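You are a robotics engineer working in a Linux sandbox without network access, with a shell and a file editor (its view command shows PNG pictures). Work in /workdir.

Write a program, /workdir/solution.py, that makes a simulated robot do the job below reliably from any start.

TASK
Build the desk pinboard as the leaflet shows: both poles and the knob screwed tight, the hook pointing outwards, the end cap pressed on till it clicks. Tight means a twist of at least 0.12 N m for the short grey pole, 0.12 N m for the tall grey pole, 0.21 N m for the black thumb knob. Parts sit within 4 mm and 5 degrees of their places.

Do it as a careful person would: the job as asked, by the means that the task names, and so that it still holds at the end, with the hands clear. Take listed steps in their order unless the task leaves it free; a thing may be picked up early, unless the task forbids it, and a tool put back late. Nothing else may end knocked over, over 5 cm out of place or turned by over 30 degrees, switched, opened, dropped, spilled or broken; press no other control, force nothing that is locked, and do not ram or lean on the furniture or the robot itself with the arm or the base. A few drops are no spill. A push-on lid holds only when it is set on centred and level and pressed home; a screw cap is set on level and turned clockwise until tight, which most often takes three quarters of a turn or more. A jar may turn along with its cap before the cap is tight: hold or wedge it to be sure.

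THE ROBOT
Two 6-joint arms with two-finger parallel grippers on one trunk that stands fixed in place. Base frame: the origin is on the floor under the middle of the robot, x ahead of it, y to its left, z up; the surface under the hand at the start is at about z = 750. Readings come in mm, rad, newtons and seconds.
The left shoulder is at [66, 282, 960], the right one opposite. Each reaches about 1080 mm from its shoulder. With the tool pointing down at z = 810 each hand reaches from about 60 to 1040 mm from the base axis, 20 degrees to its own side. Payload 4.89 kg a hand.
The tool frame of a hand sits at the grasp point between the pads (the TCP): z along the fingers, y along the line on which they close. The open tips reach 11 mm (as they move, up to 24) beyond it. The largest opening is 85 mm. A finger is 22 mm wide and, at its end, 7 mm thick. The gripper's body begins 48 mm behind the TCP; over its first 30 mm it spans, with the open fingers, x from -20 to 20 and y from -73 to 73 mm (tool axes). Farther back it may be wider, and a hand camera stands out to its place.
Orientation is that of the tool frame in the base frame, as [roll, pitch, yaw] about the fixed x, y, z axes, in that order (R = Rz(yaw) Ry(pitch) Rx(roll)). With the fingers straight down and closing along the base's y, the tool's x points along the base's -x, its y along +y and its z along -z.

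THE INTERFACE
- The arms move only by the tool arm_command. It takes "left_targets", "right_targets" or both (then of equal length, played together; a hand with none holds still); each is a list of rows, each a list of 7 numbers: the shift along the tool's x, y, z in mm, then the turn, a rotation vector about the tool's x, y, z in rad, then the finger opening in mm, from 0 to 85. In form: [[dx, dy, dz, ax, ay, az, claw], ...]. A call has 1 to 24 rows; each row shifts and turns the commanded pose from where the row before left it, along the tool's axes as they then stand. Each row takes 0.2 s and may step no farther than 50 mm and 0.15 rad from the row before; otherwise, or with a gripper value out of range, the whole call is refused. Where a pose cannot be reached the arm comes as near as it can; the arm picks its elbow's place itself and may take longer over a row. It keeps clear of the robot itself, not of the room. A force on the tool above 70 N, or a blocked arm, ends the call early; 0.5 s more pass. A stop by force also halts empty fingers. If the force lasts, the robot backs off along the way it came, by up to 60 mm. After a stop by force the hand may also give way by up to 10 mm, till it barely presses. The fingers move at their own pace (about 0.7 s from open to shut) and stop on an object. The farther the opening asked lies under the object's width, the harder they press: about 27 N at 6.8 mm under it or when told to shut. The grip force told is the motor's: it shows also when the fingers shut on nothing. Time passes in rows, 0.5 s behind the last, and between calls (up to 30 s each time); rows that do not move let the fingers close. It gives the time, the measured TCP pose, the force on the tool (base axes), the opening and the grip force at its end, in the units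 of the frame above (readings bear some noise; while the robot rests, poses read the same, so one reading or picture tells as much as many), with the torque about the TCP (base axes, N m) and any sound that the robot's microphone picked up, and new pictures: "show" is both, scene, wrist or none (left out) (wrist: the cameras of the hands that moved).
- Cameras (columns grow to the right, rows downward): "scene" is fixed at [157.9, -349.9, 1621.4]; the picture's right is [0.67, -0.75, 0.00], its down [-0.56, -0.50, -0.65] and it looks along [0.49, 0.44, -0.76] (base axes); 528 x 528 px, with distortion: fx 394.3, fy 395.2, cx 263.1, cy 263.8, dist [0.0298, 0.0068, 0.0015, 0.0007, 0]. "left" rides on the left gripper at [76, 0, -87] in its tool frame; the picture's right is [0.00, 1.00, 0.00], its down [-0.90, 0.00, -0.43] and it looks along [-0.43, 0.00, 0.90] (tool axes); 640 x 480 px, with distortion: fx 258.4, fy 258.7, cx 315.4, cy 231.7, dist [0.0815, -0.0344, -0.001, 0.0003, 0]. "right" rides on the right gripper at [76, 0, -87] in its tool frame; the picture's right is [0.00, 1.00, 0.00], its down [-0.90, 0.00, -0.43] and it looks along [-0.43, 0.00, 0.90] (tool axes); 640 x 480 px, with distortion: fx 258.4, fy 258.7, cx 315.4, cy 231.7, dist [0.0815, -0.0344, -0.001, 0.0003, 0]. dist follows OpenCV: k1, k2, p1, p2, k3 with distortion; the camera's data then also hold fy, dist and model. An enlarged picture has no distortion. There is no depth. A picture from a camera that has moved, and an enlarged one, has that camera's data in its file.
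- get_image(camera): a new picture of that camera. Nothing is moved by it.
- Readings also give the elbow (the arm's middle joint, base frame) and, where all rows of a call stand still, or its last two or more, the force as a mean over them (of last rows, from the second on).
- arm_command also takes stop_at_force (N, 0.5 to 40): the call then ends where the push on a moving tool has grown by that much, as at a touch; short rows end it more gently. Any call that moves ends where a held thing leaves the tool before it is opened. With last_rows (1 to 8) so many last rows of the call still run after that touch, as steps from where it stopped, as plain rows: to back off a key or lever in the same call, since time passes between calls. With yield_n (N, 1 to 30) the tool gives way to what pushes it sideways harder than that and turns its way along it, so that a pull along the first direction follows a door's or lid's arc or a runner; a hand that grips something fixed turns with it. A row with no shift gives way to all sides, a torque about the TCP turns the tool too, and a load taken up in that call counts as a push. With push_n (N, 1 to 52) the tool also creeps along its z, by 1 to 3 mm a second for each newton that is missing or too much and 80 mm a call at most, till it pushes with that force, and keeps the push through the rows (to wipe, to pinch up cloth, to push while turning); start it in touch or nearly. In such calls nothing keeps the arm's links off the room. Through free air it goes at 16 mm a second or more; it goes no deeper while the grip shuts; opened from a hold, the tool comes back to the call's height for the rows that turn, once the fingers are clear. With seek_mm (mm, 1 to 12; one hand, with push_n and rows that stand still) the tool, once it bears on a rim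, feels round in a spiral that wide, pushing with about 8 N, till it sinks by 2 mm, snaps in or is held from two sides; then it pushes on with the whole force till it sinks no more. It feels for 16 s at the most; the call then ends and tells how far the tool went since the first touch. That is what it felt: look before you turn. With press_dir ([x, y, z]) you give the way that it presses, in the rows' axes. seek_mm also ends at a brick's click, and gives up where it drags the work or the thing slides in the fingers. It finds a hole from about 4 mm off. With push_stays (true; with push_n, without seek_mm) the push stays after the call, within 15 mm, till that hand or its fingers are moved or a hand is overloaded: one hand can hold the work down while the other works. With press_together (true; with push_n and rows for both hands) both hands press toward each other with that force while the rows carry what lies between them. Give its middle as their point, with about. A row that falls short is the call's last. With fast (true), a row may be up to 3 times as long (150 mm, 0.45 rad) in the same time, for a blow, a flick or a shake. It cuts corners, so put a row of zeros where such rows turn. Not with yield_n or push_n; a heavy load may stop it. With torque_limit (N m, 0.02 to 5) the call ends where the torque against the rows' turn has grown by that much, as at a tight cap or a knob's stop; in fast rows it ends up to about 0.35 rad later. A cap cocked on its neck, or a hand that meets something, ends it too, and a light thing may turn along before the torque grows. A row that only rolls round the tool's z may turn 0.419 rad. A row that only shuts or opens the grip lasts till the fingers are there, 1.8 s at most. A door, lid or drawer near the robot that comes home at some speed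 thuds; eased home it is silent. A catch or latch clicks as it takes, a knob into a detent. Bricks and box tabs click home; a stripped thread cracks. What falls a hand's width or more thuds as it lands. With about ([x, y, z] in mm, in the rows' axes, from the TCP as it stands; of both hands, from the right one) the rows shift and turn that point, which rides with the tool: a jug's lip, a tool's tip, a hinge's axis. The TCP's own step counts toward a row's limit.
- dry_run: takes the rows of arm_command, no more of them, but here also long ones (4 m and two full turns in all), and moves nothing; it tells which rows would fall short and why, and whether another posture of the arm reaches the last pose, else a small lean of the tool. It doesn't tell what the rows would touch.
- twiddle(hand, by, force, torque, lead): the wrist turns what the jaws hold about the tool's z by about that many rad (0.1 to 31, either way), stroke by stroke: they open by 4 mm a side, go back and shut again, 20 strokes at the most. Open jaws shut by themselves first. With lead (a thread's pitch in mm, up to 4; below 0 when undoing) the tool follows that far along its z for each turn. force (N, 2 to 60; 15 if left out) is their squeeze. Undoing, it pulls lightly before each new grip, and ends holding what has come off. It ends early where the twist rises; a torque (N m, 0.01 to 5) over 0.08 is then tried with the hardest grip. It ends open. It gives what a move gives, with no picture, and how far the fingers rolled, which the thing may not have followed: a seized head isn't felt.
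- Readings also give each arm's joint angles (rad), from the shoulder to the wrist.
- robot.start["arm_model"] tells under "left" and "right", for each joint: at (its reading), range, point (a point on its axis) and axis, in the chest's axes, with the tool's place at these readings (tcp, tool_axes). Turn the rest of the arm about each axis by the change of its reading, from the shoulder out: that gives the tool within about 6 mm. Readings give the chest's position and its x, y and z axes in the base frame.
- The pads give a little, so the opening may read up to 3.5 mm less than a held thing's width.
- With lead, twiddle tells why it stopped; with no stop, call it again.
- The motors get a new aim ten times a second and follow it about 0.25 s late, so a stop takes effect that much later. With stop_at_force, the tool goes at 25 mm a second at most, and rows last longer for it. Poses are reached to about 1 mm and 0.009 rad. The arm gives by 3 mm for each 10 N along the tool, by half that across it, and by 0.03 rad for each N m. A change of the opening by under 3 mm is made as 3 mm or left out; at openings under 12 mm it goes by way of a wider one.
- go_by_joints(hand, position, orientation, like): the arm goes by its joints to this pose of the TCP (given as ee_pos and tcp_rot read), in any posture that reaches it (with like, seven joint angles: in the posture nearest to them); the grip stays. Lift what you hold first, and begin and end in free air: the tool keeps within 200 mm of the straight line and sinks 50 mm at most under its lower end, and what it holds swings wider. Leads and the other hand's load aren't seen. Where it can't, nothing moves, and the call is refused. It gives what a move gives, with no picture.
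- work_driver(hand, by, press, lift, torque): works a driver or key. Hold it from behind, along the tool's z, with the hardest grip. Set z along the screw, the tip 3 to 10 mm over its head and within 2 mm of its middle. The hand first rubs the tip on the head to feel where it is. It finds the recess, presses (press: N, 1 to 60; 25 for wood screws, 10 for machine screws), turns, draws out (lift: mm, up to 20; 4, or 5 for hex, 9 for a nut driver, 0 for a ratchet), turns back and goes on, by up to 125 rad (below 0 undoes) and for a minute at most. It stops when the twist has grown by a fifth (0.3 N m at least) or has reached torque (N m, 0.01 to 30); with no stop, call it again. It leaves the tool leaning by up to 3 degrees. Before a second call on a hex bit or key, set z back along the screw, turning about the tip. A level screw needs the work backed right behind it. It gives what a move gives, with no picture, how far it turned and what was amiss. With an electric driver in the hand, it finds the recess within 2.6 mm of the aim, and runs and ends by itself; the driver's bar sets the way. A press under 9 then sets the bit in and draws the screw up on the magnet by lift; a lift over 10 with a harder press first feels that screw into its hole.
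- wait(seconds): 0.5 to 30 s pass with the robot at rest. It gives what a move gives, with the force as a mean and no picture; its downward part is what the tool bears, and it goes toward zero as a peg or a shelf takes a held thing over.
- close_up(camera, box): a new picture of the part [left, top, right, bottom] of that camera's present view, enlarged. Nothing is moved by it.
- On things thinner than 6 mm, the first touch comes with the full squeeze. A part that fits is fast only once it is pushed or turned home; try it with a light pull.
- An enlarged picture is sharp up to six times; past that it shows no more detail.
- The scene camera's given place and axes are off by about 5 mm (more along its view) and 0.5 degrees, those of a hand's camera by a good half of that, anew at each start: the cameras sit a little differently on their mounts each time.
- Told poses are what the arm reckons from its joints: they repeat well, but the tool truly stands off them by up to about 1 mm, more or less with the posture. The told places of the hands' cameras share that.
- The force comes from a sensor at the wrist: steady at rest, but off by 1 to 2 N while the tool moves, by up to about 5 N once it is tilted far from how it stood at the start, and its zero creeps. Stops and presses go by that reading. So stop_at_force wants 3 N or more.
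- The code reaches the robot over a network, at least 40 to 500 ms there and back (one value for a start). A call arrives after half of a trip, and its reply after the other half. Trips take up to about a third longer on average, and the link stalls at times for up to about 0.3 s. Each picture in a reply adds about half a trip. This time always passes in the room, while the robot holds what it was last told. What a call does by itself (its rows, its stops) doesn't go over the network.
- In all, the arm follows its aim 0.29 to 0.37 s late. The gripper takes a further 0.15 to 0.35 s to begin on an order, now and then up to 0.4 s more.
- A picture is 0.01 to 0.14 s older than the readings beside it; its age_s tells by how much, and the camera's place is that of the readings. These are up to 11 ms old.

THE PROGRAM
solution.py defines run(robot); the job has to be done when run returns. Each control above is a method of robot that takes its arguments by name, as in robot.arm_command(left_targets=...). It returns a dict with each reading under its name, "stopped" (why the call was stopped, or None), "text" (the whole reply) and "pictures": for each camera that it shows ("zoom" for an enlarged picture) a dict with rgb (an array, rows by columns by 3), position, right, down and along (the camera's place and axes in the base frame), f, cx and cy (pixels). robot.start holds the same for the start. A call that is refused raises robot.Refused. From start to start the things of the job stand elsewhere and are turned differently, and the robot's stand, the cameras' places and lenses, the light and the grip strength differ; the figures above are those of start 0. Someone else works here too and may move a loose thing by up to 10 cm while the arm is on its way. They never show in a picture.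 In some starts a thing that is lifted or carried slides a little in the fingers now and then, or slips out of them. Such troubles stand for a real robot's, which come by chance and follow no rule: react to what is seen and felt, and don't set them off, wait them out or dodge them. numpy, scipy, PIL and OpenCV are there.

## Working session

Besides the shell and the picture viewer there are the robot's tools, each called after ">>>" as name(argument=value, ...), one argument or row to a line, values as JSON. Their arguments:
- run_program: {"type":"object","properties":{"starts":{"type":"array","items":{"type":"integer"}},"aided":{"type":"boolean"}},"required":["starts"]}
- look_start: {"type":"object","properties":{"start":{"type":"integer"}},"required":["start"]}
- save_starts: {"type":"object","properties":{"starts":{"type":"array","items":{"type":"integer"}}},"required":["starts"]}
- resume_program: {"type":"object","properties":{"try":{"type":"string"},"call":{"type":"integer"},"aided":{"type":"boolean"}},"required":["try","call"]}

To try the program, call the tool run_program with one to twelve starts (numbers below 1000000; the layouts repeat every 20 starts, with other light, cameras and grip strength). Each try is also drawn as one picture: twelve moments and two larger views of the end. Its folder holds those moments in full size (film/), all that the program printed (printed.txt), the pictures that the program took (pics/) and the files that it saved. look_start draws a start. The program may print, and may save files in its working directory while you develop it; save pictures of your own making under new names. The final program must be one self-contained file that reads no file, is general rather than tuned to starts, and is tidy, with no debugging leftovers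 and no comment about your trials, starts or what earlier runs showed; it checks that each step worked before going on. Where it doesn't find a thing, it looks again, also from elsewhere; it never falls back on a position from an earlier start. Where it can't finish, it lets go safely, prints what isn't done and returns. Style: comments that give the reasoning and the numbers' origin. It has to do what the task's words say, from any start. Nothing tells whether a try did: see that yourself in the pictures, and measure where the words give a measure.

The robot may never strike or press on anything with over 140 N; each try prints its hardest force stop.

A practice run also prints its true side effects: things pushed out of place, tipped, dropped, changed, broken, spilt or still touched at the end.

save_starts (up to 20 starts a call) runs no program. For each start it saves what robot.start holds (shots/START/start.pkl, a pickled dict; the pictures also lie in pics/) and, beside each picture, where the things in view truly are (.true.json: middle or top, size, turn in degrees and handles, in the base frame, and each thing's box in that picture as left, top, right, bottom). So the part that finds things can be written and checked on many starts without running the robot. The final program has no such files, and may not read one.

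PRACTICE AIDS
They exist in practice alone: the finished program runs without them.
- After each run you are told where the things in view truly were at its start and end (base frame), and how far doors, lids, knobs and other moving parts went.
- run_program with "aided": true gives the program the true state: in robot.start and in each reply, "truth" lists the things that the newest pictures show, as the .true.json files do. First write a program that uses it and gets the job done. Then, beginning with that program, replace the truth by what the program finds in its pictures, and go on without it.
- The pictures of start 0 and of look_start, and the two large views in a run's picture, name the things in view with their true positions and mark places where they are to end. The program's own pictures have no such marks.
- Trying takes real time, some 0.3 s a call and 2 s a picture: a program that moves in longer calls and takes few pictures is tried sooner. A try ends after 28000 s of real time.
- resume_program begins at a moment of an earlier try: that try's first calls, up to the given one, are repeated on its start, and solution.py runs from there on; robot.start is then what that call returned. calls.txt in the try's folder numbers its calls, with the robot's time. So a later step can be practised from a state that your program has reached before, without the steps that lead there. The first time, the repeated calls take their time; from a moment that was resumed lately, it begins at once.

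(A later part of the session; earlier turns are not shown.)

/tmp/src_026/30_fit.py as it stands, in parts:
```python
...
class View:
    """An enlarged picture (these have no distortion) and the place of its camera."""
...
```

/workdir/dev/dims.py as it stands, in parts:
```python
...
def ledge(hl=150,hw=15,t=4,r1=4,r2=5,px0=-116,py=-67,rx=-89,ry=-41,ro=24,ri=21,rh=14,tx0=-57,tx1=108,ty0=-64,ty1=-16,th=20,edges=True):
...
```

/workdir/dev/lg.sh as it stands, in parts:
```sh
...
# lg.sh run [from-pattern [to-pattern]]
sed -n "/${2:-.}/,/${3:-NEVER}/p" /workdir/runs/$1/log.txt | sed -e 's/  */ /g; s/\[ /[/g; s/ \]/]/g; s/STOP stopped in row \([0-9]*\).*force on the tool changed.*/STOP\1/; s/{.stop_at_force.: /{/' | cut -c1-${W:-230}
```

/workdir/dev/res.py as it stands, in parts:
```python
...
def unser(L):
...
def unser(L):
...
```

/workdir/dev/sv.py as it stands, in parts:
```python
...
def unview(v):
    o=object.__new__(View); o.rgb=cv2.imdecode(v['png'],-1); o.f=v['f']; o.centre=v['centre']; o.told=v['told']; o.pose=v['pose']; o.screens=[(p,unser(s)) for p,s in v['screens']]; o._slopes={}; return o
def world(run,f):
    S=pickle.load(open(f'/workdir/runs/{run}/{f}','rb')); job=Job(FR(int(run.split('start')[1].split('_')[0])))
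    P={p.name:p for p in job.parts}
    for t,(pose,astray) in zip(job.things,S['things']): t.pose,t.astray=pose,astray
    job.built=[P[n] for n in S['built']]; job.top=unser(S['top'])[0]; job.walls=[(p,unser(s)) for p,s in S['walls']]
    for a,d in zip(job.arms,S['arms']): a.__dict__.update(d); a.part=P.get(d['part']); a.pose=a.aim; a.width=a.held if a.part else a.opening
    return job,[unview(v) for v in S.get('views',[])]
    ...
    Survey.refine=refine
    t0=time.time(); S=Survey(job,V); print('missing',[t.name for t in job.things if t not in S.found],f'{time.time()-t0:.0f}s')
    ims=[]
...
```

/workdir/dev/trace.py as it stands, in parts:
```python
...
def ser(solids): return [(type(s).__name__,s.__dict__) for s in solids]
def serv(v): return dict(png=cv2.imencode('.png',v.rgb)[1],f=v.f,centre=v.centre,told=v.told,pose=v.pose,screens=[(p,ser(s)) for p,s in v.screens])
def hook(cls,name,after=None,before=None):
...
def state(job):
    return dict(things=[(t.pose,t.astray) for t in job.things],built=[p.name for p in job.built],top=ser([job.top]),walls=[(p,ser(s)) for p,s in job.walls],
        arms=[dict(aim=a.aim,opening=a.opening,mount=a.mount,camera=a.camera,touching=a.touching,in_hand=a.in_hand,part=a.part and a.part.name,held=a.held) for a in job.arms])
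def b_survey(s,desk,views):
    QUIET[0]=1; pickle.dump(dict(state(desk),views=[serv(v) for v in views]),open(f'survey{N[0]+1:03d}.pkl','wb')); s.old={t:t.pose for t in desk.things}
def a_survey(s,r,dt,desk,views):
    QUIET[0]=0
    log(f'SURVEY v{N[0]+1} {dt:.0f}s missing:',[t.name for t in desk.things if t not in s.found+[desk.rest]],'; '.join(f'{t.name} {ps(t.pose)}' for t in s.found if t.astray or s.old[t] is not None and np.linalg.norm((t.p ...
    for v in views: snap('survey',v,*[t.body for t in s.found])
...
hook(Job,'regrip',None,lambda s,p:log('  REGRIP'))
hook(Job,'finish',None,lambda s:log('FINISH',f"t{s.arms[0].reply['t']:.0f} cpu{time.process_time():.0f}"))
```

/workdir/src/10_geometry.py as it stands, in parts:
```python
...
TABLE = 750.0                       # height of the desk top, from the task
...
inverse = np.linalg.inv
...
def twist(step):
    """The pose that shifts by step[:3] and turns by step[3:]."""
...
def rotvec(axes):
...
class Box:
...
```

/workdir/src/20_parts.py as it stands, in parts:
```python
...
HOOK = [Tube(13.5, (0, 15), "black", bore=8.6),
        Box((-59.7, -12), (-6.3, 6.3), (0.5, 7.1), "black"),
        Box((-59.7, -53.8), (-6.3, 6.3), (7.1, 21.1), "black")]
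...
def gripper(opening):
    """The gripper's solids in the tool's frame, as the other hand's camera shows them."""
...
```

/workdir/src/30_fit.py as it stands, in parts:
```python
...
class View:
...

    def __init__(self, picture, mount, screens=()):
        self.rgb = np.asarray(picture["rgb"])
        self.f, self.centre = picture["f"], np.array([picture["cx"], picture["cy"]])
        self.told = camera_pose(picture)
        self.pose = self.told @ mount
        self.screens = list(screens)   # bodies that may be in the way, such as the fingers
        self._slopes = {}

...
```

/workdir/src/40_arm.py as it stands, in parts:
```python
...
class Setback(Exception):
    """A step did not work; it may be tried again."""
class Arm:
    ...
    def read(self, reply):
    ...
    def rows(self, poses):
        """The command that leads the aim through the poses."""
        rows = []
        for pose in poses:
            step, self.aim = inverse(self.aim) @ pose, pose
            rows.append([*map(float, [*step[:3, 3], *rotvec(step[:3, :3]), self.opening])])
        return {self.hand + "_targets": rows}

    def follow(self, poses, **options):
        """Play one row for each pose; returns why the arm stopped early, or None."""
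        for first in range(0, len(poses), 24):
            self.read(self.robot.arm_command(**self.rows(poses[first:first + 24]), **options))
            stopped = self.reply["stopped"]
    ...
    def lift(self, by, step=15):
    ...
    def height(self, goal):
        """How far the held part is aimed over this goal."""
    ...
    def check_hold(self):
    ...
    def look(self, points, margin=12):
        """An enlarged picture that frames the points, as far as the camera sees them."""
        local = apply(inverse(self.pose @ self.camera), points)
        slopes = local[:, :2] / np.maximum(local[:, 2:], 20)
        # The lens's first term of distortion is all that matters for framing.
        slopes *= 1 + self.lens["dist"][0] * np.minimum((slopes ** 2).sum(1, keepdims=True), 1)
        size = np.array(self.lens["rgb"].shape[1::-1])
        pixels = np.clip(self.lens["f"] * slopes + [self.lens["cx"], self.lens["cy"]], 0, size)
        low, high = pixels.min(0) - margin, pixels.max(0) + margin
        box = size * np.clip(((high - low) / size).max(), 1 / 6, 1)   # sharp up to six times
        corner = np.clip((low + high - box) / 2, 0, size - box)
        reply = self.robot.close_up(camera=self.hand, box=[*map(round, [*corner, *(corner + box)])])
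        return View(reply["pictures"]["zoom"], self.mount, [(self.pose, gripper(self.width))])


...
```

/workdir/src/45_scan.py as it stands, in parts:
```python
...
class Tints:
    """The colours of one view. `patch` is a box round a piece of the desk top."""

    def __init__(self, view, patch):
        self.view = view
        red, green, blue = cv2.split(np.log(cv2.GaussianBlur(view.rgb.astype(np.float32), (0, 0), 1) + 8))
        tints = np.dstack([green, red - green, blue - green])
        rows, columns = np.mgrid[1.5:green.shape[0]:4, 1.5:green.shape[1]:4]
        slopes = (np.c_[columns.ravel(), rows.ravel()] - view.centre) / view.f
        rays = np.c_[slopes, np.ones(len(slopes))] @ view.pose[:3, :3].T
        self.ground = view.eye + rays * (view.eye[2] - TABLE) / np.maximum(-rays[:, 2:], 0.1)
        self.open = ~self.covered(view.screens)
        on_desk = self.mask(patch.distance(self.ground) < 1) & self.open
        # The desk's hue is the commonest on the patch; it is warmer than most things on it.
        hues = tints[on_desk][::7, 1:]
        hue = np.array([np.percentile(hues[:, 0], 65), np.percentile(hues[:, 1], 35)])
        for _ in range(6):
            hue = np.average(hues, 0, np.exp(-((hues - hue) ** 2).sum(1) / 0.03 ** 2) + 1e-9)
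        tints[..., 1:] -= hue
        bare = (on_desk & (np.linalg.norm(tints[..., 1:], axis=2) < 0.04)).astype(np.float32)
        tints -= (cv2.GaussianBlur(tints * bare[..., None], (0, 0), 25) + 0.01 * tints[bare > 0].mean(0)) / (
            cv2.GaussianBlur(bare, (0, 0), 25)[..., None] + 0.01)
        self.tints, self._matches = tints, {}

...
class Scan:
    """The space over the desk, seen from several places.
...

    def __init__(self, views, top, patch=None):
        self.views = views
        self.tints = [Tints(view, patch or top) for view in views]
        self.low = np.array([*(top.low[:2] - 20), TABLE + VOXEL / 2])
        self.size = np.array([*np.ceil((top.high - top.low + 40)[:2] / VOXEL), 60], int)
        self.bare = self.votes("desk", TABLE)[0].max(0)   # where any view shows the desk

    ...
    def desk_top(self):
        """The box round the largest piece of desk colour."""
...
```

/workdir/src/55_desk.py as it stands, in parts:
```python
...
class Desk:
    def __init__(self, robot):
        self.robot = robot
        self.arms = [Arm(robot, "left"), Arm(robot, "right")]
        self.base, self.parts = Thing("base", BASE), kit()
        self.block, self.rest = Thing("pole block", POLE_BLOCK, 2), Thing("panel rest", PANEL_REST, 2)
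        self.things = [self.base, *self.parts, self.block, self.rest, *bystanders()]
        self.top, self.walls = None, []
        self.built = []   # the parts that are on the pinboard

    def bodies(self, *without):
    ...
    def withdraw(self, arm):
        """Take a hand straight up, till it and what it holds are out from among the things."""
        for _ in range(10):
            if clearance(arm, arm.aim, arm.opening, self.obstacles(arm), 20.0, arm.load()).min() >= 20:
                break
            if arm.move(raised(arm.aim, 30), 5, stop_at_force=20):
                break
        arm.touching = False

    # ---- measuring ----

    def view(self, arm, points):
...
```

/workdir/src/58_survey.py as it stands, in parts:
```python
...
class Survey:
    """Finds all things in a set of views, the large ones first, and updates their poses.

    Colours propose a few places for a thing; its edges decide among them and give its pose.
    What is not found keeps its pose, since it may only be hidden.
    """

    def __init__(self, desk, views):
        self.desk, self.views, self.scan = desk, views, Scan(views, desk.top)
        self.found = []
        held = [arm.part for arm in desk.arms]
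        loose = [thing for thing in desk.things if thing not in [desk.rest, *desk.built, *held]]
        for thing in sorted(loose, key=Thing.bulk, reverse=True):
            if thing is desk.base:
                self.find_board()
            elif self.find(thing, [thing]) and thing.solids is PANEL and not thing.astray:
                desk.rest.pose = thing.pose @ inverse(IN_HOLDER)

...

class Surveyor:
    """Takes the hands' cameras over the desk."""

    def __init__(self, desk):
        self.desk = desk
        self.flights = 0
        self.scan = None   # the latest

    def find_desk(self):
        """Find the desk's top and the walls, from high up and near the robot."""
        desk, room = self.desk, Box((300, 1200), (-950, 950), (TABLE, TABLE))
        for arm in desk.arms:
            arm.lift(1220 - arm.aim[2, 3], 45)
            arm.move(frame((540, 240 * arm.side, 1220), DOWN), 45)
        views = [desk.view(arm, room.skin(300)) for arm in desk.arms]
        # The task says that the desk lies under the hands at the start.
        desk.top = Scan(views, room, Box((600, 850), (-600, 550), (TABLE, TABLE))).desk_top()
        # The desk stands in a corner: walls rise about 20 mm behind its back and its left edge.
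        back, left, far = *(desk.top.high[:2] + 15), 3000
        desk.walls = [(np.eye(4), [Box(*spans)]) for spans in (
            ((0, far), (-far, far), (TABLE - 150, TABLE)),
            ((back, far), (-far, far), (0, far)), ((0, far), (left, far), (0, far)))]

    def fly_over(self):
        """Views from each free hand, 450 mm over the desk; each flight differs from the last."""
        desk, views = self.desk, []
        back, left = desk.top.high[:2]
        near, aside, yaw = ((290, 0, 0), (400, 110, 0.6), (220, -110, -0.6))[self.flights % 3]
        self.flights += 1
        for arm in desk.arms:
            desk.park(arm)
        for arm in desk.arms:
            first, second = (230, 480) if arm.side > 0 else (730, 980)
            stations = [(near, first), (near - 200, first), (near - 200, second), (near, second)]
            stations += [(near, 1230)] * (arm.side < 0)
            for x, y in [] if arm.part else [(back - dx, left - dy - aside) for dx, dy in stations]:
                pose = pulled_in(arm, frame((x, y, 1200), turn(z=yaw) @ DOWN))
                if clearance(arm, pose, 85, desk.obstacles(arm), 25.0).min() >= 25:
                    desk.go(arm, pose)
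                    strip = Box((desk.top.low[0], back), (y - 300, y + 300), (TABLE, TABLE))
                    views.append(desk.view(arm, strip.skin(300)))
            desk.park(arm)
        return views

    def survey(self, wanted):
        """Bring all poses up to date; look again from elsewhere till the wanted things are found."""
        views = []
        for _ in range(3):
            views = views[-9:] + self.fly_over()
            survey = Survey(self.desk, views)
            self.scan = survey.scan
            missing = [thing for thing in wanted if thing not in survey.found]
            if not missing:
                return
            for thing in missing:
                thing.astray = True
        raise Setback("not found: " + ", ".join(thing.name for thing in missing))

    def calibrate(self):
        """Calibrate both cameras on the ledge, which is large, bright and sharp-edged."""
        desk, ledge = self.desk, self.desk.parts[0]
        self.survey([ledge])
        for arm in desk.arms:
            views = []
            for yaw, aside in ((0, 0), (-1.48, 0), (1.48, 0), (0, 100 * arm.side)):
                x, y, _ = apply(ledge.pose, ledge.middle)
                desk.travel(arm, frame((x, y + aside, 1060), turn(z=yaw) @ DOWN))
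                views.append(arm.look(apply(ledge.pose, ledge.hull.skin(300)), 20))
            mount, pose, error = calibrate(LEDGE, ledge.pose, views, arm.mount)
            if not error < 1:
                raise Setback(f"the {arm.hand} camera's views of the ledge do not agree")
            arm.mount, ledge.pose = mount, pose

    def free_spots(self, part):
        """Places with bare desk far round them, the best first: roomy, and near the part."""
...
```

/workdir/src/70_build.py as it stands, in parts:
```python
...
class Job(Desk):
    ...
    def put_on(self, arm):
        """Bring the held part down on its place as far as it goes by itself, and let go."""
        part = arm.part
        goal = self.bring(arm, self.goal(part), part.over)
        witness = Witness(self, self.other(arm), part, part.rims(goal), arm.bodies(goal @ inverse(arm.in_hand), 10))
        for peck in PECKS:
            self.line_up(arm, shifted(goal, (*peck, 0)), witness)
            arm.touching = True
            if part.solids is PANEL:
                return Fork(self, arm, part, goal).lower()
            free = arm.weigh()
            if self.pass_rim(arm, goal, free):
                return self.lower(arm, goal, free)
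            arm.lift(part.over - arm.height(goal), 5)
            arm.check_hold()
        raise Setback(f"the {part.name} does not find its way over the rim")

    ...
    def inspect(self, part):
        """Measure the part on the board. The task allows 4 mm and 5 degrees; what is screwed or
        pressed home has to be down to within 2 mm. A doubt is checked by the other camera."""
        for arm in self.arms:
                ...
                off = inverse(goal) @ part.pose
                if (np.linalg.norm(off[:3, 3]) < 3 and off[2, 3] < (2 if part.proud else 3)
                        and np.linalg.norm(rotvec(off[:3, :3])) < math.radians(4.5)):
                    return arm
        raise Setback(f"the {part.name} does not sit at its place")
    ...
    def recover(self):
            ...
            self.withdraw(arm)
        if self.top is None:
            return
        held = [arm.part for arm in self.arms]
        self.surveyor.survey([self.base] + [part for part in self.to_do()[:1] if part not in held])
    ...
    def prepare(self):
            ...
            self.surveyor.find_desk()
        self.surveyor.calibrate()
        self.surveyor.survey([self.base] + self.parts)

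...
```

>>> run_program(
  starts=[1],
)

```text
start 1: the program ran to its end; ended at 266 s after 45 calls; force stops 0; side effects: none; picture: runs/030_start1/film.png
truly, at the start (base frame, mm): pinboard base middle [550.0, 164.0, 765.0], turned -92.0 degrees; pen ledge middle [433.0, 171.0, 760.0], turned -89.0 degrees; pink felt panel middle [557.0, 499.0, 816.0], turned -95.0 degrees; headset hook middle [453.0, 614.0, 761.0], turned 72.0 degrees; purple spacer middle [644.0, 120.0, 772.0], turned 165.0 degrees; small maple shelf middle [406.0, 452.0, 761.0], turned -50.0 degrees; teal pen cup middle [722.0, 462.0, 781.0], turned -172.0 degrees; short grey pole middle [517.0, -201.0, 828.0], turned -70.0 degrees; tall grey pole middle [539.0, -261.0, 857.0], turned -70.0 degrees; cream end cap middle [562.0, -44.0, 760.0], turned 51.0 degrees; black thumb knob middle [547.0, -110.0, 760.0], turned 5.0 degrees; pole block middle [528.0, -231.0, 768.0], turned -70.0 degrees; pinboard leaflet middle [759.0, 40.0, 895.0], turned -90.0 degrees; panel rest middle [557.0, 499.0, 764.0], turned -95.0 degrees; yellow card pack middle [600.0, -385.0, 760.0], turned -6.0 degrees; board wiper middle [460.0, -385.0, 760.0], turned 4.0 degrees
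truly, at the end (base frame, mm): pinboard base middle [550.0, 164.0, 765.0], turned -92.0 degrees; pen ledge middle [433.0, 171.0, 760.0], turned -89.0 degrees; pink felt panel middle [557.0, 499.0, 816.0], turned -95.0 degrees; headset hook middle [453.0, 614.0, 761.0], turned 72.0 degrees; purple spacer middle [644.0, 120.0, 772.0], turned 165.0 degrees; small maple shelf middle [406.0, 452.0, 761.0], turned -50.0 degrees; teal pen cup middle [722.0, 462.0, 781.0], turned -172.0 degrees; short grey pole middle [517.0, -201.0, 828.0], turned -70.0 degrees; tall grey pole middle [539.0, -261.0, 857.0], turned -70.0 degrees; cream end cap middle [562.0, -44.0, 760.0], turned 51.0 degrees; black thumb knob middle [547.0, -110.0, 760.0], turned 5.0 degrees; pole block middle [528.0, -231.0, 768.0], turned -70.0 degrees; pinboard leaflet middle [759.0, 40.0, 895.0], turned -90.0 degrees; yellow card pack middle [600.0, -385.0, 760.0], turned -6.0 degrees; board wiper middle [460.0, -385.0, 760.0], turned 4.0 degrees
```

```bash
cd /workdir && cat runs/030_start1/log.txt
```

```text
shift 0.004 0.384 [ 0.2 -0.2 -0. ]
shift 0.04 3.84 [-0.1 -0.1 -0.2]
shift 0.06 5.76 [9.4  0.78 0.3 ]
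shift 0.14 13.440000000000001 [ 9.9  -1.02  0.5 ]
shift 0.16 15.36 [18.4   0.27 -0.6 ]
shift 0.26 24.96 [29.   -0.25  0.1 ]
turn 0.0004 38.4 [-0.   -0.02 35.  ]
turn 0.0006 57.599999999999994 [ 1.19  0.   43.  ]
turn 0.0014 134.4 [ -0.05  -1.93 140.  ]
turn -0.0016 -153.6 [   0.88   -0.15 -150.  ]
turn -0.004 -384.0 [  -0.96   -1.6  -383.18]
```

```bash
cd /workdir
python - <<'EOF'
def sub(p,*pairs):
    s=open(p).read()
    for a,b in zip(pairs[::2],pairs[1::2]):
        assert s.count(a)==1,(p,a,s.count(a)); s=s.replace(a,b)
    open(p,'w').write(s)
open('/workdir/dev/ed.py','w').write('''def sub(p,*pairs):
    p='/workdir/'+p; s=open(p).read()
    for a,b in zip(pairs[::2],pairs[1::2]):
        assert s.count(a)==1,(p,a,s.count(a)); s=s.replace(a,b)
    open(p,'w').write(s)
''')
sub('src/40_arm.py','''        """The command that leads the aim through the poses."""
        rows = []
        for pose in poses:
            step, self.aim = inverse(self.aim) @ pose, pose
            rows.append([*map(float, [*step[:3, 3], *rotvec(step[:3, :3]), self.opening])])
''','''        """The command that leads the aim through the poses.

        The robot takes shifts to 0.1 mm; what a row loses by that, the next one makes up for.
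        """
        rows = []
        for pose in poses:
            step = inverse(self.aim) @ pose
            step = np.r_[step[:3, 3].round(1), rotvec(step[:3, :3]).round(4)]
            self.aim = self.aim @ twist(step)
            rows.append([*map(float, [*step, self.opening])])
''','''View(reply["pictures"]["zoom"], self.mount, [(self.pose, gripper(self.width))])''',
'''View(reply["pictures"]["zoom"], self.hand, self.mount, [(self.pose, gripper(self.width))])''')
sub('src/30_fit.py','''    def __init__(self, picture, mount, screens=()):
        self.rgb = np.asarray(picture["rgb"])
''','''    def __init__(self, picture, hand, mount, screens):
        self.rgb, self.hand = np.asarray(picture["rgb"]), hand
''','''list(screens)   #''','''screens   #''')
sub('src/45_scan.py','''    """The colours of one view. `patch` is a box round a piece of the desk top."""

    def __init__(self, view, patch):
''','''    """The colours of one view. `patch` is a box round a piece of the desk top, and `hue`
    is about how the desk looks to this camera, if that is known."""

    def __init__(self, view, patch, hue):
''','''        # The desk's hue is the commonest on the patch; it is warmer than most things on it.
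        hues = tints[on_desk][::7, 1:]
        hue = np.array([np.percentile(hues[:, 0], 65), np.percentile(hues[:, 1], 35)])
        for _ in range(6):
            hue = np.average(hues, 0, np.exp(-((hues - hue) ** 2).sum(1) / 0.03 ** 2) + 1e-9)
        tints[..., 1:] -= hue
''','''        hues = tints[on_desk][::7, 1:]
        if hue is None:   # it is the commonest on the patch, and warmer than most things on it
            hue = np.array([np.percentile(hues[:, 0], 65), np.percentile(hues[:, 1], 35)])
        for _ in range(6):
            hue = np.average(hues, 0, np.exp(-((hues - hue) ** 2).sum(1) / 0.03 ** 2) + 1e-9)
        self.hue = hue
        tints[..., 1:] -= hue
''','''    def __init__(self, views, top, patch=None):
        self.views = views
        self.tints = [Tints(view, patch or top) for view in views]
''','''    def __init__(self, views, top, hues, patch=None):
        self.tints = [Tints(view, patch or top, hues.get(view.hand)) for view in views]
''')
sub('src/55_desk.py','''        self.top, self.walls = None, []
''','''        self.top, self.walls = None, []
        self.hues = {}    # the desk's, for each hand's camera
''')
sub('src/58_survey.py','''    """Finds all things in a set of views,''','''    """Finds things in a set of views,''',
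'''    def __init__(self, desk, views):
        self.desk, self.views, self.scan = desk, views, Scan(views, desk.top)
''','''    def __init__(self, desk, views, things):
        self.desk, self.views, self.scan = desk, views, Scan(views, desk.top, desk.hues)
''','for thing in desk.things if thing not in [desk.rest','for thing in things if thing not in [desk.rest',
'''        self.flights = 0
''','''        self.calibrated = False
''',
'''        desk.top = Scan(views, room, Box((600, 850), (-600, 550), (TABLE, TABLE))).desk_top()
''','''        scan = Scan(views, room, {}, Box((600, 850), (-600, 550), (TABLE, TABLE)))
        desk.top, desk.hues = scan.desk_top(), {tints.view.hand: tints.hue for tints in scan.tints}
''',
'''    def fly_over(self):
        """Views from each free hand, 450 mm over the desk; each flight differs from the last."""
''','''    def fly_over(self, arms, flight):
        """Views from these hands, 450 mm over the desk."""
''','''        near, aside, yaw = ((290, 0, 0), (400, 110, 0.6), (220, -110, -0.6))[self.flights % 3]
        self.flights += 1
''','''        near, aside, yaw = flight
''','''        for arm in desk.arms:
            first, second''','''        for arm in arms:
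            first, second''',
'''for x, y in [] if arm.part else [(back - dx, left - dy - aside) for dx, dy in stations]:''',
'''for x, y in [(back - dx, left - dy - aside) for dx, dy in stations]:''',
'''        for _ in range(3):
            views = views[-9:] + self.fly_over()
            survey = Survey(self.desk, views)
''','''        for flight in FLIGHTS:
            views = views[-9:] + self.fly_over([arm for arm in self.desk.arms if not arm.part], flight)
            survey = Survey(self.desk, views, self.desk.things)
''','''        self.survey([ledge])
        for arm in desk.arms:
''','''        # Till then the cameras disagree by some mm, so each looks for the ledge on its own.
        if not any(Survey(desk, self.fly_over([arm], flight), [ledge]).found
                   for flight, arm in product(FLIGHTS, desk.arms)):
            raise Setback("the ledge is not found")
        for arm in desk.arms:
''','''            arm.mount, ledge.pose = mount, pose
''','''            arm.mount, ledge.pose = mount, pose
        self.calibrated = True
''','''class Surveyor:
''','''# Ways to fly over the desk: how far short of its back edge, how far shifted to the right, how turned.
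FLIGHTS = ((290, 0, 0), (400, 110, 0.6), (220, -110, -0.6))


class Surveyor:
''')
sub('src/70_build.py','''            arm.lift(part.over - arm.height(goal), 5)
            arm.check_hold()
        raise''','''            arm.touching = False
            arm.lift(part.over - arm.height(goal), 5)
            arm.check_hold()
        raise''','''        if self.top is None:
            return
        held''','''        if not self.surveyor.calibrated:
            return
        held''','''        self.surveyor.calibrate()
''','''        if not self.surveyor.calibrated:
            self.surveyor.calibrate()
''','''                if (np.linalg.norm(off[:3, 3]) < 3 and off[2, 3] < (2 if part.proud else 3)
                        and np.linalg.norm(rotvec(off[:3, :3])) < math.radians(4.5)):
''','''                # The hook droops by up to 7 degrees in its play, till the cap holds it down.
                turns = np.degrees(rotvec(off[:3, :3])) * [1, 0.5 if part.solids is HOOK else 1, 1]
                if (np.linalg.norm(off[:3, 3]) < 3 and off[2, 3] < (2 if part.proud else 3)
                        and np.linalg.norm(turns) < 4.5):
''')
sub('dev/trace.py','def b_survey(s,desk,views):','def b_survey(s,desk,views,things):','def a_survey(s,r,dt,desk,views):','def a_survey(s,r,dt,desk,views,things):',
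"for t in desk.things if t not in s.found+[desk.rest]]","for t in things if t not in s.found+[desk.rest]]",
"f=v.f,centre","hand=v.hand,f=v.f,centre","top=ser([job.top]),","top=ser([job.top]),hues=job.hues,",
"hook(Job,'finish',None,","def a_build(s,r,dt):\n    for p in s.parts[5:6]: s.built.remove(p); s.inspect(p); s.built.append(p)\nhook(Job,'build',a_build)\nhook(Job,'finish',None,")
sub('dev/sv.py',"o.f=v['f'];","o.hand=v.get('hand') or ('left' if v['told'][1,3]>0 else 'right'); o.f=v['f'];","job.top=unser(S['top'])[0];","job.top=unser(S['top'])[0]; job.hues=S.get('hues',{});","S=Survey(job,V)","S=Survey(job,V,job.things)")
EOF
./build.sh dev/trace.py
```

```text
(no output)
```

>>> run_program(
  starts=[0,2,3,4,6,8],
)

```text
start 0: the program ran to its end; ended at 1761 s after 746 calls; force stops 0; side effects: none; picture: runs/031_start0/film.png
truly, at the start (base frame, mm): pinboard base middle [666.0, -25.0, 765.0], turned -89.0 degrees; pen ledge middle [519.0, 93.0, 760.0], turned -87.0 degrees; pink felt panel middle [776.0, 353.0, 816.0], turned -89.0 degrees; headset hook middle [889.0, 271.0, 761.0], turned 86.0 degrees; purple spacer middle [492.0, -196.0, 772.0], turned 110.0 degrees; small maple shelf middle [565.0, 354.0, 761.0], turned -70.0 degrees; teal pen cup middle [641.0, 504.0, 781.0], turned -143.0 degrees; short grey pole middle [654.0, -265.0, 828.0], turned -85.0 degrees; tall grey pole middle [660.0, -328.0, 857.0], turned -85.0 degrees; cream end cap middle [561.0, -156.0, 760.0], turned -77.0 degrees; black thumb knob middle [505.0, -131.0, 760.0], turned 168.0 degrees; pinboard leaflet middle [817.0, -101.0, 895.0], turned -92.0 degrees; pole block middle [657.0, -297.0, 768.0], turned -85.0 degrees; yellow card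 pack middle [700.0, -485.0, 760.0], turned -6.0 degrees; panel rest middle [776.0, 353.0, 764.0], turned -89.0 degrees; board wiper middle [560.0, -485.0, 760.0], turned 4.0 degrees
truly, at the end (base frame, mm): pinboard base middle [667.0, -25.0, 765.0], turned -89.0 degrees; pen ledge middle [664.0, -25.0, 774.0], turned -89.0 degrees; pink felt panel middle [690.0, -25.0, 828.0], turned 91.0 degrees; headset hook middle [687.0, 134.0, 898.0], turned -91.0 degrees; purple spacer middle [693.0, -159.0, 910.0], turned 120.0 degrees; small maple shelf middle [693.0, -160.0, 944.0], turned -97.0 degrees; teal pen cup middle [647.0, 63.0, 799.0], turned 140.0 degrees; short grey pole middle [686.0, 111.0, 840.0], turned -16.0 degrees; tall grey pole middle [693.0, -159.0, 869.0], turned -69.0 degrees; cream end cap middle [686.0, 111.0, 914.0], turned -54.0 degrees; black thumb knob middle [693.0, -159.0, 966.0], turned 139.0 degrees
truly, parts that move: brown kit box lid flap turns from 90 (shut) to 0 (open) degrees: 0 at the start, 0 to 0 on the way, 0 at the end
Setback: the short pole does not find its way over the rim
The pinboard is built.

start 2: the program ran to its end; ended at 1655 s after 683 calls; force stops 0; side effects: none; picture: runs/031_start2/film.png
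truly, at the start (base frame, mm): pinboard base middle [570.0, 43.0, 765.0], turned -90.0 degrees; pen ledge middle [408.0, 71.0, 760.0], turned -90.0 degrees; pink felt panel middle [699.0, 357.0, 816.0], turned -93.0 degrees; headset hook middle [611.0, 403.0, 761.0], turned -129.0 degrees; purple spacer middle [721.0, -380.0, 772.0], turned -80.0 degrees; small maple shelf middle [453.0, 311.0, 761.0], turned 16.0 degrees; teal pen cup middle [588.0, 490.0, 781.0], turned -78.0 degrees; short grey pole middle [558.0, -287.0, 828.0], turned -97.0 degrees; tall grey pole middle [550.0, -351.0, 857.0], turned -97.0 degrees; cream end cap middle [574.0, -160.0, 760.0], turned -55.0 degrees; black thumb knob middle [489.0, -167.0, 760.0], turned 169.0 degrees; pinboard leaflet middle [739.0, -115.0, 895.0], turned -90.0 degrees; pole block middle [554.0, -319.0, 768.0], turned -97.0 degrees; panel rest middle [699.0, 357.0, 764.0], turned -93.0 degrees; yellow card pack middle [600.0, -485.0, 760.0], turned -6.0 degrees; board wiper middle [460.0, -485.0, 760.0], turned 4.0 degrees
truly, at the end (base frame, mm): pinboard base middle [571.0, 43.0, 765.0], turned -90.0 degrees; pen ledge middle [568.0, 43.0, 774.0], turned -90.0 degrees; pink felt panel middle [594.0, 44.0, 828.0], turned 90.0 degrees; headset hook middle [594.0, 202.0, 898.0], turned -90.0 degrees; purple spacer middle [594.0, -91.0, 910.0], turned -120.0 degrees; small maple shelf middle [594.0, -92.0, 944.0], turned -20.0 degrees; teal pen cup middle [554.0, 131.0, 799.0], turned -155.0 degrees; short grey pole middle [593.0, 178.0, 840.0], turned -92.0 degrees; tall grey pole middle [594.0, -92.0, 869.0], turned -78.0 degrees; cream end cap middle [593.0, 178.0, 914.0], turned -4.0 degrees; black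 thumb knob middle [594.0, -92.0, 966.0], turned 158.0 degrees
truly, parts that move: brown kit box lid flap turns from 90 (shut) to 0 (open) degrees: 0 at the start, 0 to 0 on the way, 0 at the end
Setback: the ledge is no longer where it was
The pinboard is built.

start 3: the program ran to its end; ended at 1637 s after 648 calls; force stops 0; side effects: none; picture: runs/031_start3/film.png
truly, at the start (base frame, mm): pinboard base middle [689.0, -26.0, 765.0], turned -80.0 degrees; pen ledge middle [530.0, -53.0, 760.0], turned -84.0 degrees; pink felt panel middle [748.0, 347.0, 816.0], turned -100.0 degrees; headset hook middle [549.0, 497.0, 761.0], turned -86.0 degrees; purple spacer middle [548.0, -284.0, 772.0], turned -7.0 degrees; small maple shelf middle [573.0, 361.0, 761.0], turned 63.0 degrees; teal pen cup middle [872.0, 237.0, 781.0], turned 176.0 degrees; short grey pole middle [685.0, -263.0, 828.0], turned -90.0 degrees; tall grey pole middle [685.0, -327.0, 857.0], turned -90.0 degrees; cream end cap middle [578.0, -332.0, 760.0], turned -85.0 degrees; black thumb knob middle [756.0, -368.0, 760.0], turned 64.0 degrees; pole block middle [685.0, -295.0, 768.0], turned -90.0 degrees; yellow card pack middle [700.0, -485.0, 760.0], turned -6.0 degrees; board wiper middle [560.0, -485.0, 760.0], turned 4.0 degrees; brown kit box lid flap middle [640.0, -582.0, 751.0], turned to 0.0 degrees (shut 90.0, open 0.0); kit box leaflet middle [861.0, -680.0, 895.0], turned -90.0 degrees
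truly, at the end (base frame, mm): pinboard base middle [690.0, -26.0, 765.0], turned -80.0 degrees; pen ledge middle [686.0, -27.0, 774.0], turned -80.0 degrees; pink felt panel middle [712.0, -22.0, 828.0], turned 100.0 degrees; headset hook middle [684.0, 133.0, 898.0], turned -79.0 degrees; purple spacer middle [735.0, -155.0, 910.0], turned -2.0 degrees; small maple shelf middle [735.0, -155.0, 944.0], turned 15.0 degrees; teal pen cup middle [657.0, 57.0, 799.0], turned -173.0 degrees; short grey pole middle [689.0, 111.0, 840.0], turned -110.0 degrees; tall grey pole middle [736.0, -155.0, 869.0], turned -84.0 degrees; cream end cap middle [689.0, 111.0, 914.0], turned -60.0 degrees; black thumb knob middle [736.0, -155.0, 966.0], turned 63.0 degrees
truly, parts that move: brown kit box lid flap turns from 90 (shut) to 0 (open) degrees: 0 at the start, 0 to 0 on the way, 0 at the end; brown kit box lid turns from 90 (shut) to 0 (open) degrees: 0 at the start, 0 to 0 on the way, 0 at the end; brown kit box left lid wing turns from 90 (shut) to 0 (open) degrees: 0 at the start, 0 to 0 on the way, 0 at the end; brown kit box right lid wing turns from 90 (shut) to 0 (open) degrees: 0 at the start, 0 to 0 on the way, 0 at the end
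Setback: the shelf is not seen where it should be
The pinboard is built.

start 4: the program ran to its end; ended at 2691 s after 870 calls; force stops 0; side effects: none; picture: runs/031_start4/film.png
truly, at the start (base frame, mm): pinboard base middle [766.0, 142.0, 765.0], turned -87.0 degrees; pen ledge middle [623.0, 181.0, 760.0], turned 96.0 degrees; pink felt panel middle [932.0, 429.0, 816.0], turned -96.0 degrees; headset hook middle [668.0, 553.0, 761.0], turned 7.0 degrees; purple spacer middle [636.0, -39.0, 772.0], turned -50.0 degrees; small maple shelf middle [671.0, 423.0, 761.0], turned -81.0 degrees; teal pen cup middle [787.0, 543.0, 781.0], turned 108.0 degrees; short grey pole middle [789.0, -104.0, 828.0], turned -75.0 degrees; tall grey pole middle [806.0, -166.0, 857.0], turned -75.0 degrees; cream end cap middle [708.0, -155.0, 760.0], turned 85.0 degrees; black thumb knob middle [727.0, -274.0, 760.0], turned 68.0 degrees; panel rest middle [932.0, 429.0, 764.0], turned -96.0 degrees; pinboard leaflet middle [947.0, 42.0, 895.0], turned -94.0 degrees; board wiper middle [660.0, -385.0, 760.0], turned 4.0 degrees; pole block middle [798.0, -135.0, 768.0], turned -75.0 degrees
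truly, at the end (base frame, mm): pinboard base middle [766.0, 142.0, 765.0], turned -87.0 degrees; pen ledge middle [764.0, 141.0, 774.0], turned -87.0 degrees; pink felt panel middle [790.0, 143.0, 828.0], turned 93.0 degrees; headset hook middle [780.0, 301.0, 898.0], turned -86.0 degrees; purple spacer middle [797.0, 9.0, 910.0], turned -56.0 degrees; small maple shelf middle [797.0, 8.0, 944.0], turned -113.0 degrees; teal pen cup middle [787.0, 543.0, 781.0], turned 108.0 degrees; short grey pole middle [782.0, 278.0, 840.0], turned -46.0 degrees; tall grey pole middle [797.0, 8.0, 869.0], turned -80.0 degrees; cream end cap middle [782.0, 278.0, 914.0], turned 120.0 degrees; black thumb knob middle [797.0, 8.0, 966.0], turned 64.0 degrees
truly, parts that move: brown kit box lid flap turns from 90 (shut) to 0 (open) degrees: 0 at the start, 0 to 0 on the way, 0 at the end; brown kit box lid turns from 90 (shut) to 0 (open) degrees: 0 at the start, 0 to 0 on the way, 0 at the end
solution.py:1151: RuntimeWarning: invalid value encountered in scalar subtract
  worst = max(worst, wanted - room)
Setback: the knob does not sit at its place
Setback: not found: knob
Setback: not found: knob
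Setback: not found: knob
Setback: not found: knob
Setback: not found: knob
Giving up, as it failed six times. Not done: knob, cup

start 6: the program ran to its end; ended at 1730 s after 698 calls; force stops 0; side effects: none; picture: runs/031_start6/film.png
truly, at the start (base frame, mm): pinboard base middle [712.0, 50.0, 765.0], turned -90.0 degrees; pen ledge middle [578.0, 48.0, 760.0], turned 96.0 degrees; pink felt panel middle [853.0, 366.0, 816.0], turned -72.0 degrees; headset hook middle [723.0, 323.0, 761.0], turned -151.0 degrees; purple spacer middle [803.0, 0.0, 772.0], turned -37.0 degrees; small maple shelf middle [690.0, 435.0, 761.0], turned -1.0 degrees; teal pen cup middle [621.0, 295.0, 781.0], turned 83.0 degrees; short grey pole middle [781.0, -305.0, 828.0], turned -93.0 degrees; tall grey pole middle [778.0, -369.0, 857.0], turned -93.0 degrees; cream end cap middle [713.0, -159.0, 760.0], turned 71.0 degrees; black thumb knob middle [714.0, -212.0, 760.0], turned -16.0 degrees; pole block middle [779.0, -337.0, 768.0], turned -93.0 degrees; pinboard leaflet middle [909.0, -60.0, 895.0], turned -90.0 degrees; yellow card pack middle [750.0, -485.0, 760.0], turned -6.0 degrees; board wiper middle [610.0, -485.0, 760.0], turned 4.0 degrees; panel rest middle [853.0, 366.0, 764.0], turned -72.0 degrees
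truly, at the end (base frame, mm): pinboard base middle [712.0, 50.0, 765.0], turned -90.0 degrees; pen ledge middle [709.0, 49.0, 774.0], turned -90.0 degrees; pink felt panel middle [735.0, 50.0, 828.0], turned 90.0 degrees; headset hook middle [736.0, 208.0, 898.0], turned -91.0 degrees; purple spacer middle [735.0, -84.0, 910.0], turned -39.0 degrees; small maple shelf middle [736.0, -85.0, 944.0], turned -83.0 degrees; teal pen cup middle [694.0, 138.0, 799.0], turned 81.0 degrees; short grey pole middle [735.0, 185.0, 840.0], turned -20.0 degrees; tall grey pole middle [735.0, -85.0, 869.0], turned -81.0 degrees; cream end cap middle [735.0, 185.0, 914.0], turned 48.0 degrees; black thumb knob middle [735.0, -85.0, 966.0], turned -65.0 degrees
truly, parts that move: brown kit box lid flap turns from 90 (shut) to 0 (open) degrees: 0 at the start, 0 to 0 on the way, 0 at the end; brown kit box lid turns from 90 (shut) to 0 (open) degrees: 0 at the start, 0 to 0 on the way, 0 at the end
Setback: no hand gets down on the short pole
Setback: the base is not where it was
The pinboard is built.

start 8: the program ran to its end; ended at 1699 s after 651 calls; force stops 0; side effects: none; picture: runs/031_start8/film.png
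truly, at the start (base frame, mm): pinboard base middle [645.0, 57.0, 765.0], turned 102.0 degrees; pen ledge middle [482.0, 99.0, 760.0], turned -88.0 degrees; pink felt panel middle [707.0, 412.0, 816.0], turned -80.0 degrees; headset hook middle [499.0, 496.0, 761.0], turned -21.0 degrees; purple spacer middle [480.0, -167.0, 772.0], turned 9.0 degrees; small maple shelf middle [513.0, 389.0, 761.0], turned 92.0 degrees; teal pen cup middle [588.0, 563.0, 781.0], turned 67.0 degrees; short grey pole middle [550.0, -203.0, 828.0], turned -90.0 degrees; tall grey pole middle [550.0, -267.0, 857.0], turned -90.0 degrees; cream end cap middle [490.0, -105.0, 760.0], turned 178.0 degrees; black thumb knob middle [596.0, -345.0, 760.0], turned 98.0 degrees; pole block middle [550.0, -235.0, 768.0], turned -90.0 degrees; panel rest middle [707.0, 412.0, 764.0], turned -80.0 degrees; pinboard leaflet middle [809.0, -10.0, 895.0], turned -90.0 degrees; board wiper middle [510.0, -435.0, 760.0], turned 4.0 degrees
truly, at the end (base frame, mm): pinboard base middle [645.0, 57.0, 765.0], turned 102.0 degrees; pen ledge middle [647.0, 56.0, 774.0], turned 102.0 degrees; pink felt panel middle [622.0, 51.0, 828.0], turned -78.0 degrees; headset hook middle [656.0, -102.0, 899.0], turned 103.0 degrees; purple spacer middle [593.0, 183.0, 910.0], turned 28.0 degrees; small maple shelf middle [593.0, 184.0, 944.0], turned 75.0 degrees; teal pen cup middle [680.0, -27.0, 799.0], turned 164.0 degrees; short grey pole middle [651.0, -80.0, 840.0], turned -130.0 degrees; tall grey pole middle [593.0, 183.0, 869.0], turned -54.0 degrees; cream end cap middle [651.0, -80.0, 914.0], turned 173.0 degrees; black thumb knob middle [593.0, 184.0, 966.0], turned 123.0 degrees
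truly, parts that move: brown kit box lid flap turns from 90 (shut) to 0 (open) degrees: 0 at the start, 0 to 0 on the way, 0 at the end; brown kit box lid turns from 90 (shut) to 0 (open) degrees: 0 at the start, 0 to 0 on the way, 0 at the end
Setback: the hook has slipped out of its grip
Setback: the shelf is no longer where it was
The pinboard is built.
```

```bash
cd /workdir
for s in 0 2 3 4 6 8; do echo "#### $s"; grep -E 'PRINT|SURVEY|INSPECT|hemmed|FINISH|REGRIP|cal ' runs/031_start$s/log.txt | sed -e 's/  */ /g; s/\[ /[/g; s/ \]/]/g' | cut -c1-170; done
```

```text
#### 0
SURVEY v1 3s missing: [] 
cal [-1.7 0.9 4.5] r[-0.1 -0.2 0.1] [-0.3 -0.9 -8.] r[0.2 0.3 -0.2]
SURVEY v5 40s missing: [] 
hemmed [] 21s
 INSPECT ledge [0. 1.4 -0.3] r[0.3 0.2 0.3]
PRINT Setback: the short pole does not find its way over the rim
SURVEY v149 25s missing: ['short pole', 'tall pole', 'leaflet', 'wiper', 'cards'] 
 REGRIP
 INSPECT short pole [-0.8 0.2 0.6] r[0.1 0.5 0.]
 INSPECT tall pole [-1.8 0.2 0.8] r[0.1 0.1 -0.]
hemmed [] 18s
 INSPECT panel [0.9 0. -0.6] r[-0.2 -0.4 0.2]
 INSPECT spacer [-0.1 -0.1 0.3] r[-0. -0.1 -0.]
 INSPECT hook [0.6 0.3 1.6] r[0.8 -6.2 -1.2]
 INSPECT end cap [-0.2 0.2 1.8] r[-0.4 0.1 -0.]
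 INSPECT shelf [0.4 0.6 0.5] r[0. 0. -0.]
 INSPECT knob [0.1 0.8 1.1] r[1.5 0.8 0.]
 INSPECT cup [0.8 -0.2 0.5] r[0. 0. 0.]
 INSPECT hook [-0. 0.1 2.4] r[-1.2 -2. -1.6]
PRINT The pinboard is built.
FINISH t1756 cpu242
#### 2
SURVEY v1 3s missing: [] 
cal [-1. 1.9 -3.3] r[-0.1 -0.1 0.3] [1.1 0.2 3.7] r[0.1 0.2 -0.3]
SURVEY v5 37s missing: [] 
hemmed [] 29s
PRINT Setback: the ledge is no longer where it was
SURVEY v15 39s missing: [] ledge [466.9 15.1 750.] r[0. 0. -89.4]
 INSPECT ledge [-0.1 1. -0.1] r[0.1 0.1 0.3]
 REGRIP
 INSPECT short pole [-0.3 0.3 0.1] r[0.2 0.4 -0.]
 INSPECT tall pole [0. -0.4 0.5] r[0.1 -0.2 0.]
hemmed [] 20s
 INSPECT panel [-0.3 -0.7 -0.1] r[-0. -0.1 0.3]
 INSPECT spacer [0. 0.2 -0.3] r[0.5 -0. 0.]
 INSPECT hook [-0. 0.1 1.6] r[0.5 -2.9 5.6]
 INSPECT hook [0.8 -0.1 1.7] r[0.7 -6.3 -0.6]
 INSPECT end cap [-0. 0.1 1.2] r[0.8 -0.4 -0.]
 INSPECT shelf [0.2 -0.6 0.4] r[-0.1 0.1 -0.]
 INSPECT knob [5. 0.9 -1.2] r[0.7 0.2 -0.]
 INSPECT knob [0.4 -0.1 1.3] r[1. 0.8 0.]
 INSPECT cup [-0.1 0.2 0.5] r[-0.1 -0. 0.]
 INSPECT hook [0.3 0.4 1.7] r[-1.2 -2.6 -0.]
PRINT The pinboard is built.
FINISH t1648 cpu259
#### 3
SURVEY v1 3s missing: [] 
cal [0.8 0.6 2.] r[0.1 0.1 -0.1] [1.4 0. 0.3] r[0. -0.2 0.3]
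SURVEY v5 38s missing: [] 
hemmed [] 21s
 INSPECT ledge [0. -0.5 0.3] r[0.2 0. 0.]
 INSPECT short pole [0.2 -0.2 0.6] r[-0. -0. -0.]
 INSPECT tall pole [0.2 -0.2 0.4] r[0.2 -0. 0.]
hemmed [] 18s
 INSPECT panel [-0.3 -0.1 0.5] r[-0.1 0. 0.1]
 INSPECT spacer [-0.1 -1. 0.3] r[0. -0.4 0.]
 INSPECT hook [-0.3 -0.4 1.3] r[-1.1 -3. 0.1]
 INSPECT end cap [-0.4 0.2 1.8] r[0.2 -0.5 -0.]
PRINT Setback: the shelf is not seen where it should be
SURVEY v213 28s missing: ['shelf'] 
 INSPECT shelf [-2.6 -0.4 -0.1] r[0.2 0.4 0.]
 INSPECT knob [-0.4 -0.3 2.] r[0.9 -1.1 0.]
 INSPECT cup [0.3 1. 0.1] r[-0.1 -0.2 0.]
 INSPECT hook [0.5 0. 2.5] r[0. -2.4 0.7]
PRINT The pinboard is built.
FINISH t1631 cpu230
#### 4
SURVEY v1 4s missing: [] 
cal [-0.4 -0.6 4.2] r[-0.1 -0.1 0.1] [2. 0.1 -5.] r[0.1 -0.1 -0.2]
SURVEY v5 43s missing: ['tall pole', 'leaflet'] 
SURVEY v14 87s missing: [] tall pole [805.1 -165.6 756.] r[0. 0. -74.8]
hemmed [] 15s
 INSPECT ledge [0.1 1. -0.1] r[0.2 0.2 0.2]
 REGRIP
 INSPECT short pole [-0.1 -0.1 0.5] r[0. 0.1 -0.]
 REGRIP
 INSPECT tall pole [0.4 -0.1 0.2] r[-0. -0. -0.]
hemmed [] 16s
 INSPECT panel [-0.1 -0.1 0.1] r[-0.2 -0.1 0.1]
 INSPECT spacer [-0.4 -0.1 -0.3] r[0.1 -0.1 -0.]
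 INSPECT hook [0.6 0.2 1.5] r[0.6 -5.7 1.6]
 INSPECT end cap [-0.2 -0. 0.3] r[0.3 -0.2 0.]
 INSPECT shelf [0. 0.7 0.3] r[0. 0. -0.]
 INSPECT knob [2.1 -4.9 -0.5] r[0.2 -0.7 0.]
 INSPECT knob [0.9 -0.7 2.2] r[0.1 0.2 0.]
PRINT Setback: the knob does not sit at its place
SURVEY v253 39s missing: ['knob'] leaflet [894.4 -579.1 750.] r[-14. 13.9 -89.1]; tall pole [795.7 7.3 768.2] r[-0. -0. -86.8]
SURVEY v262 103s missing: ['knob'] tall pole [795.8 7.1 768.2] r[-0. -0. -86.8]
SURVEY v280 91s missing: ['knob'] tall pole [795.9 7.4 768.2] r[-0. -0. -86.7]
PRINT Setback: not found: knob
SURVEY v296 50s missing: ['knob'] tall pole [795.6 7.2 768.2] r[-0. -0. -86.9]
SURVEY v305 103s missing: ['knob'] tall pole [795.8 7.1 768.2] r[-0. -0. -86.8]
SURVEY v323 95s missing: ['knob'] tall pole [795.8 7.4 768.2] r[-0. -0. -86.8]
PRINT Setback: not found: knob
SURVEY v339 57s missing: ['knob'] tall pole [795.7 7.3 768.2] r[-0. -0. -86.8]
SURVEY v348 111s missing: ['knob'] tall pole [795.9 7.2 768.2] r[-0. -0. -86.8]
SURVEY v366 98s missing: ['knob'] tall pole [795.9 7.6 768.2] r[-0. -0. -86.7]
PRINT Setback: not found: knob
SURVEY v382 49s missing: ['knob'] tall pole [795.9 7.3 768.2] r[-0. -0. -86.8]
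SURVEY v391 107s missing: ['knob'] tall pole [796. 7.3 768.2] r[-0. -0. -86.8]
SURVEY v409 89s missing: ['knob'] tall pole [795.8 7.6 768.2] r[-0. -0. -86.8]
PRINT Setback: not found: knob
SURVEY v425 50s missing: ['knob'] tall pole [795.9 7.4 768.2] r[-0. -0. -86.8]
SURVEY v434 108s missing: ['knob'] tall pole [796.1 7.2 768.2] r[-0. -0. -86.8]
SURVEY v452 98s missing: ['knob'] tall pole [795.8 7.5 768.2] r[-0. -0. -86.8]
PRINT Setback: not found: knob
PRINT Giving up, as it failed six times. Not done: knob, cup
FINISH t2671 cpu1539
#### 6
SURVEY v1 4s missing: [] 
cal [1.4 0. 1.5] r[0.3 0. -0.2] [2. 2.1 -3.9] r[0. -0. -0.4]
SURVEY v5 41s missing: [] 
hemmed ['spacer'] 31s
hemmed [] 19s
 INSPECT ledge [0.8 0.8 -0.6] r[0.3 0.2 0.5]
 REGRIP
PRINT Setback: no hand gets down on the short pole
SURVEY v50 41s missing: [] 
 REGRIP
 INSPECT short pole [-0.1 -0.1 0.6] r[-0. 0.1 -0.]
 INSPECT tall pole [0.3 -0.2 0.8] r[0.2 -0.2 0.]
hemmed [] 18s
 INSPECT panel [0. -0.6 -0.2] r[-0.5 -0. 0.2]
 INSPECT spacer [-0.7 0.1 1.4] r[0.3 -0.1 0.]
 INSPECT hook [0.7 0.2 1.7] r[1.3 -6.3 -0.1]
 INSPECT end cap [-0.2 0.1 1.2] r[1.1 0.7 -0.]
 INSPECT shelf [-0.4 0.3 0.7] r[-0.2 0.3 -0.]
PRINT Setback: the base is not where it was
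SURVEY v232 24s missing: ['knob', 'leaflet', 'wiper', 'cards'] 
 REGRIP
 INSPECT knob [-0.3 -0.3 0.5] r[-0.1 0.2 0.]
 INSPECT cup [-0.7 0.7 0.2] r[-0.1 0.1 0.]
 INSPECT hook [0.4 0.5 1.1] r[-1.3 -2.6 -0.7]
PRINT The pinboard is built.
FINISH t1724 cpu305
#### 8
SURVEY v1 3s missing: [] 
cal [0.5 0.7 5.4] r[0.1 -0.1 -0.1] [2.8 -0.1 -5.3] r[0.1 0.3 0.2]
SURVEY v5 38s missing: ['leaflet'] 
hemmed [] 23s
 INSPECT ledge [-1.3 1.2 0.3] r[-0.3 -0.1 0.]
 INSPECT short pole [0.2 -0. -1.2] r[-0. -0. -0.]
 REGRIP
 INSPECT tall pole [-0.2 0.2 -1.4] r[-0.3 -0. 0.]
hemmed [] 21s
 INSPECT panel [0.7 -0.5 -0.2] r[-0.4 0. -0.]
 INSPECT spacer [0.4 0.5 0.1] r[0.1 -0.5 -0.]
PRINT Setback: the hook has slipped out of its grip
SURVEY v156 40s missing: ['leaflet'] hook [543.3 486.8 750.] r[0. 0. -18.5]
 INSPECT hook [0.9 0.2 1.7] r[-0.1 -6.1 -0.9]
 INSPECT end cap [0.4 -0.1 1.2] r[1.1 -1.4 0.]
PRINT Setback: the shelf is no longer where it was
SURVEY v202 45s missing: ['leaflet'] hook [649.8 -80.7 889.7] r[5.4 -4.4 101.3]; shelf [483.2 299.1 750.] r[0. 0. -0.5]
 INSPECT shelf [0. -0.7 0.4] r[0.3 0.1 0.]
 INSPECT knob [0.2 0.8 1.7] r[0. -0.2 -0.]
 INSPECT cup [0.6 -0.1 0.1] r[0.1 -0.4 0.]
 INSPECT hook [0.5 0.2 1.6] r[0.4 -2. 0.3]
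PRINT The pinboard is built.
FINISH t1663 cpu297
```

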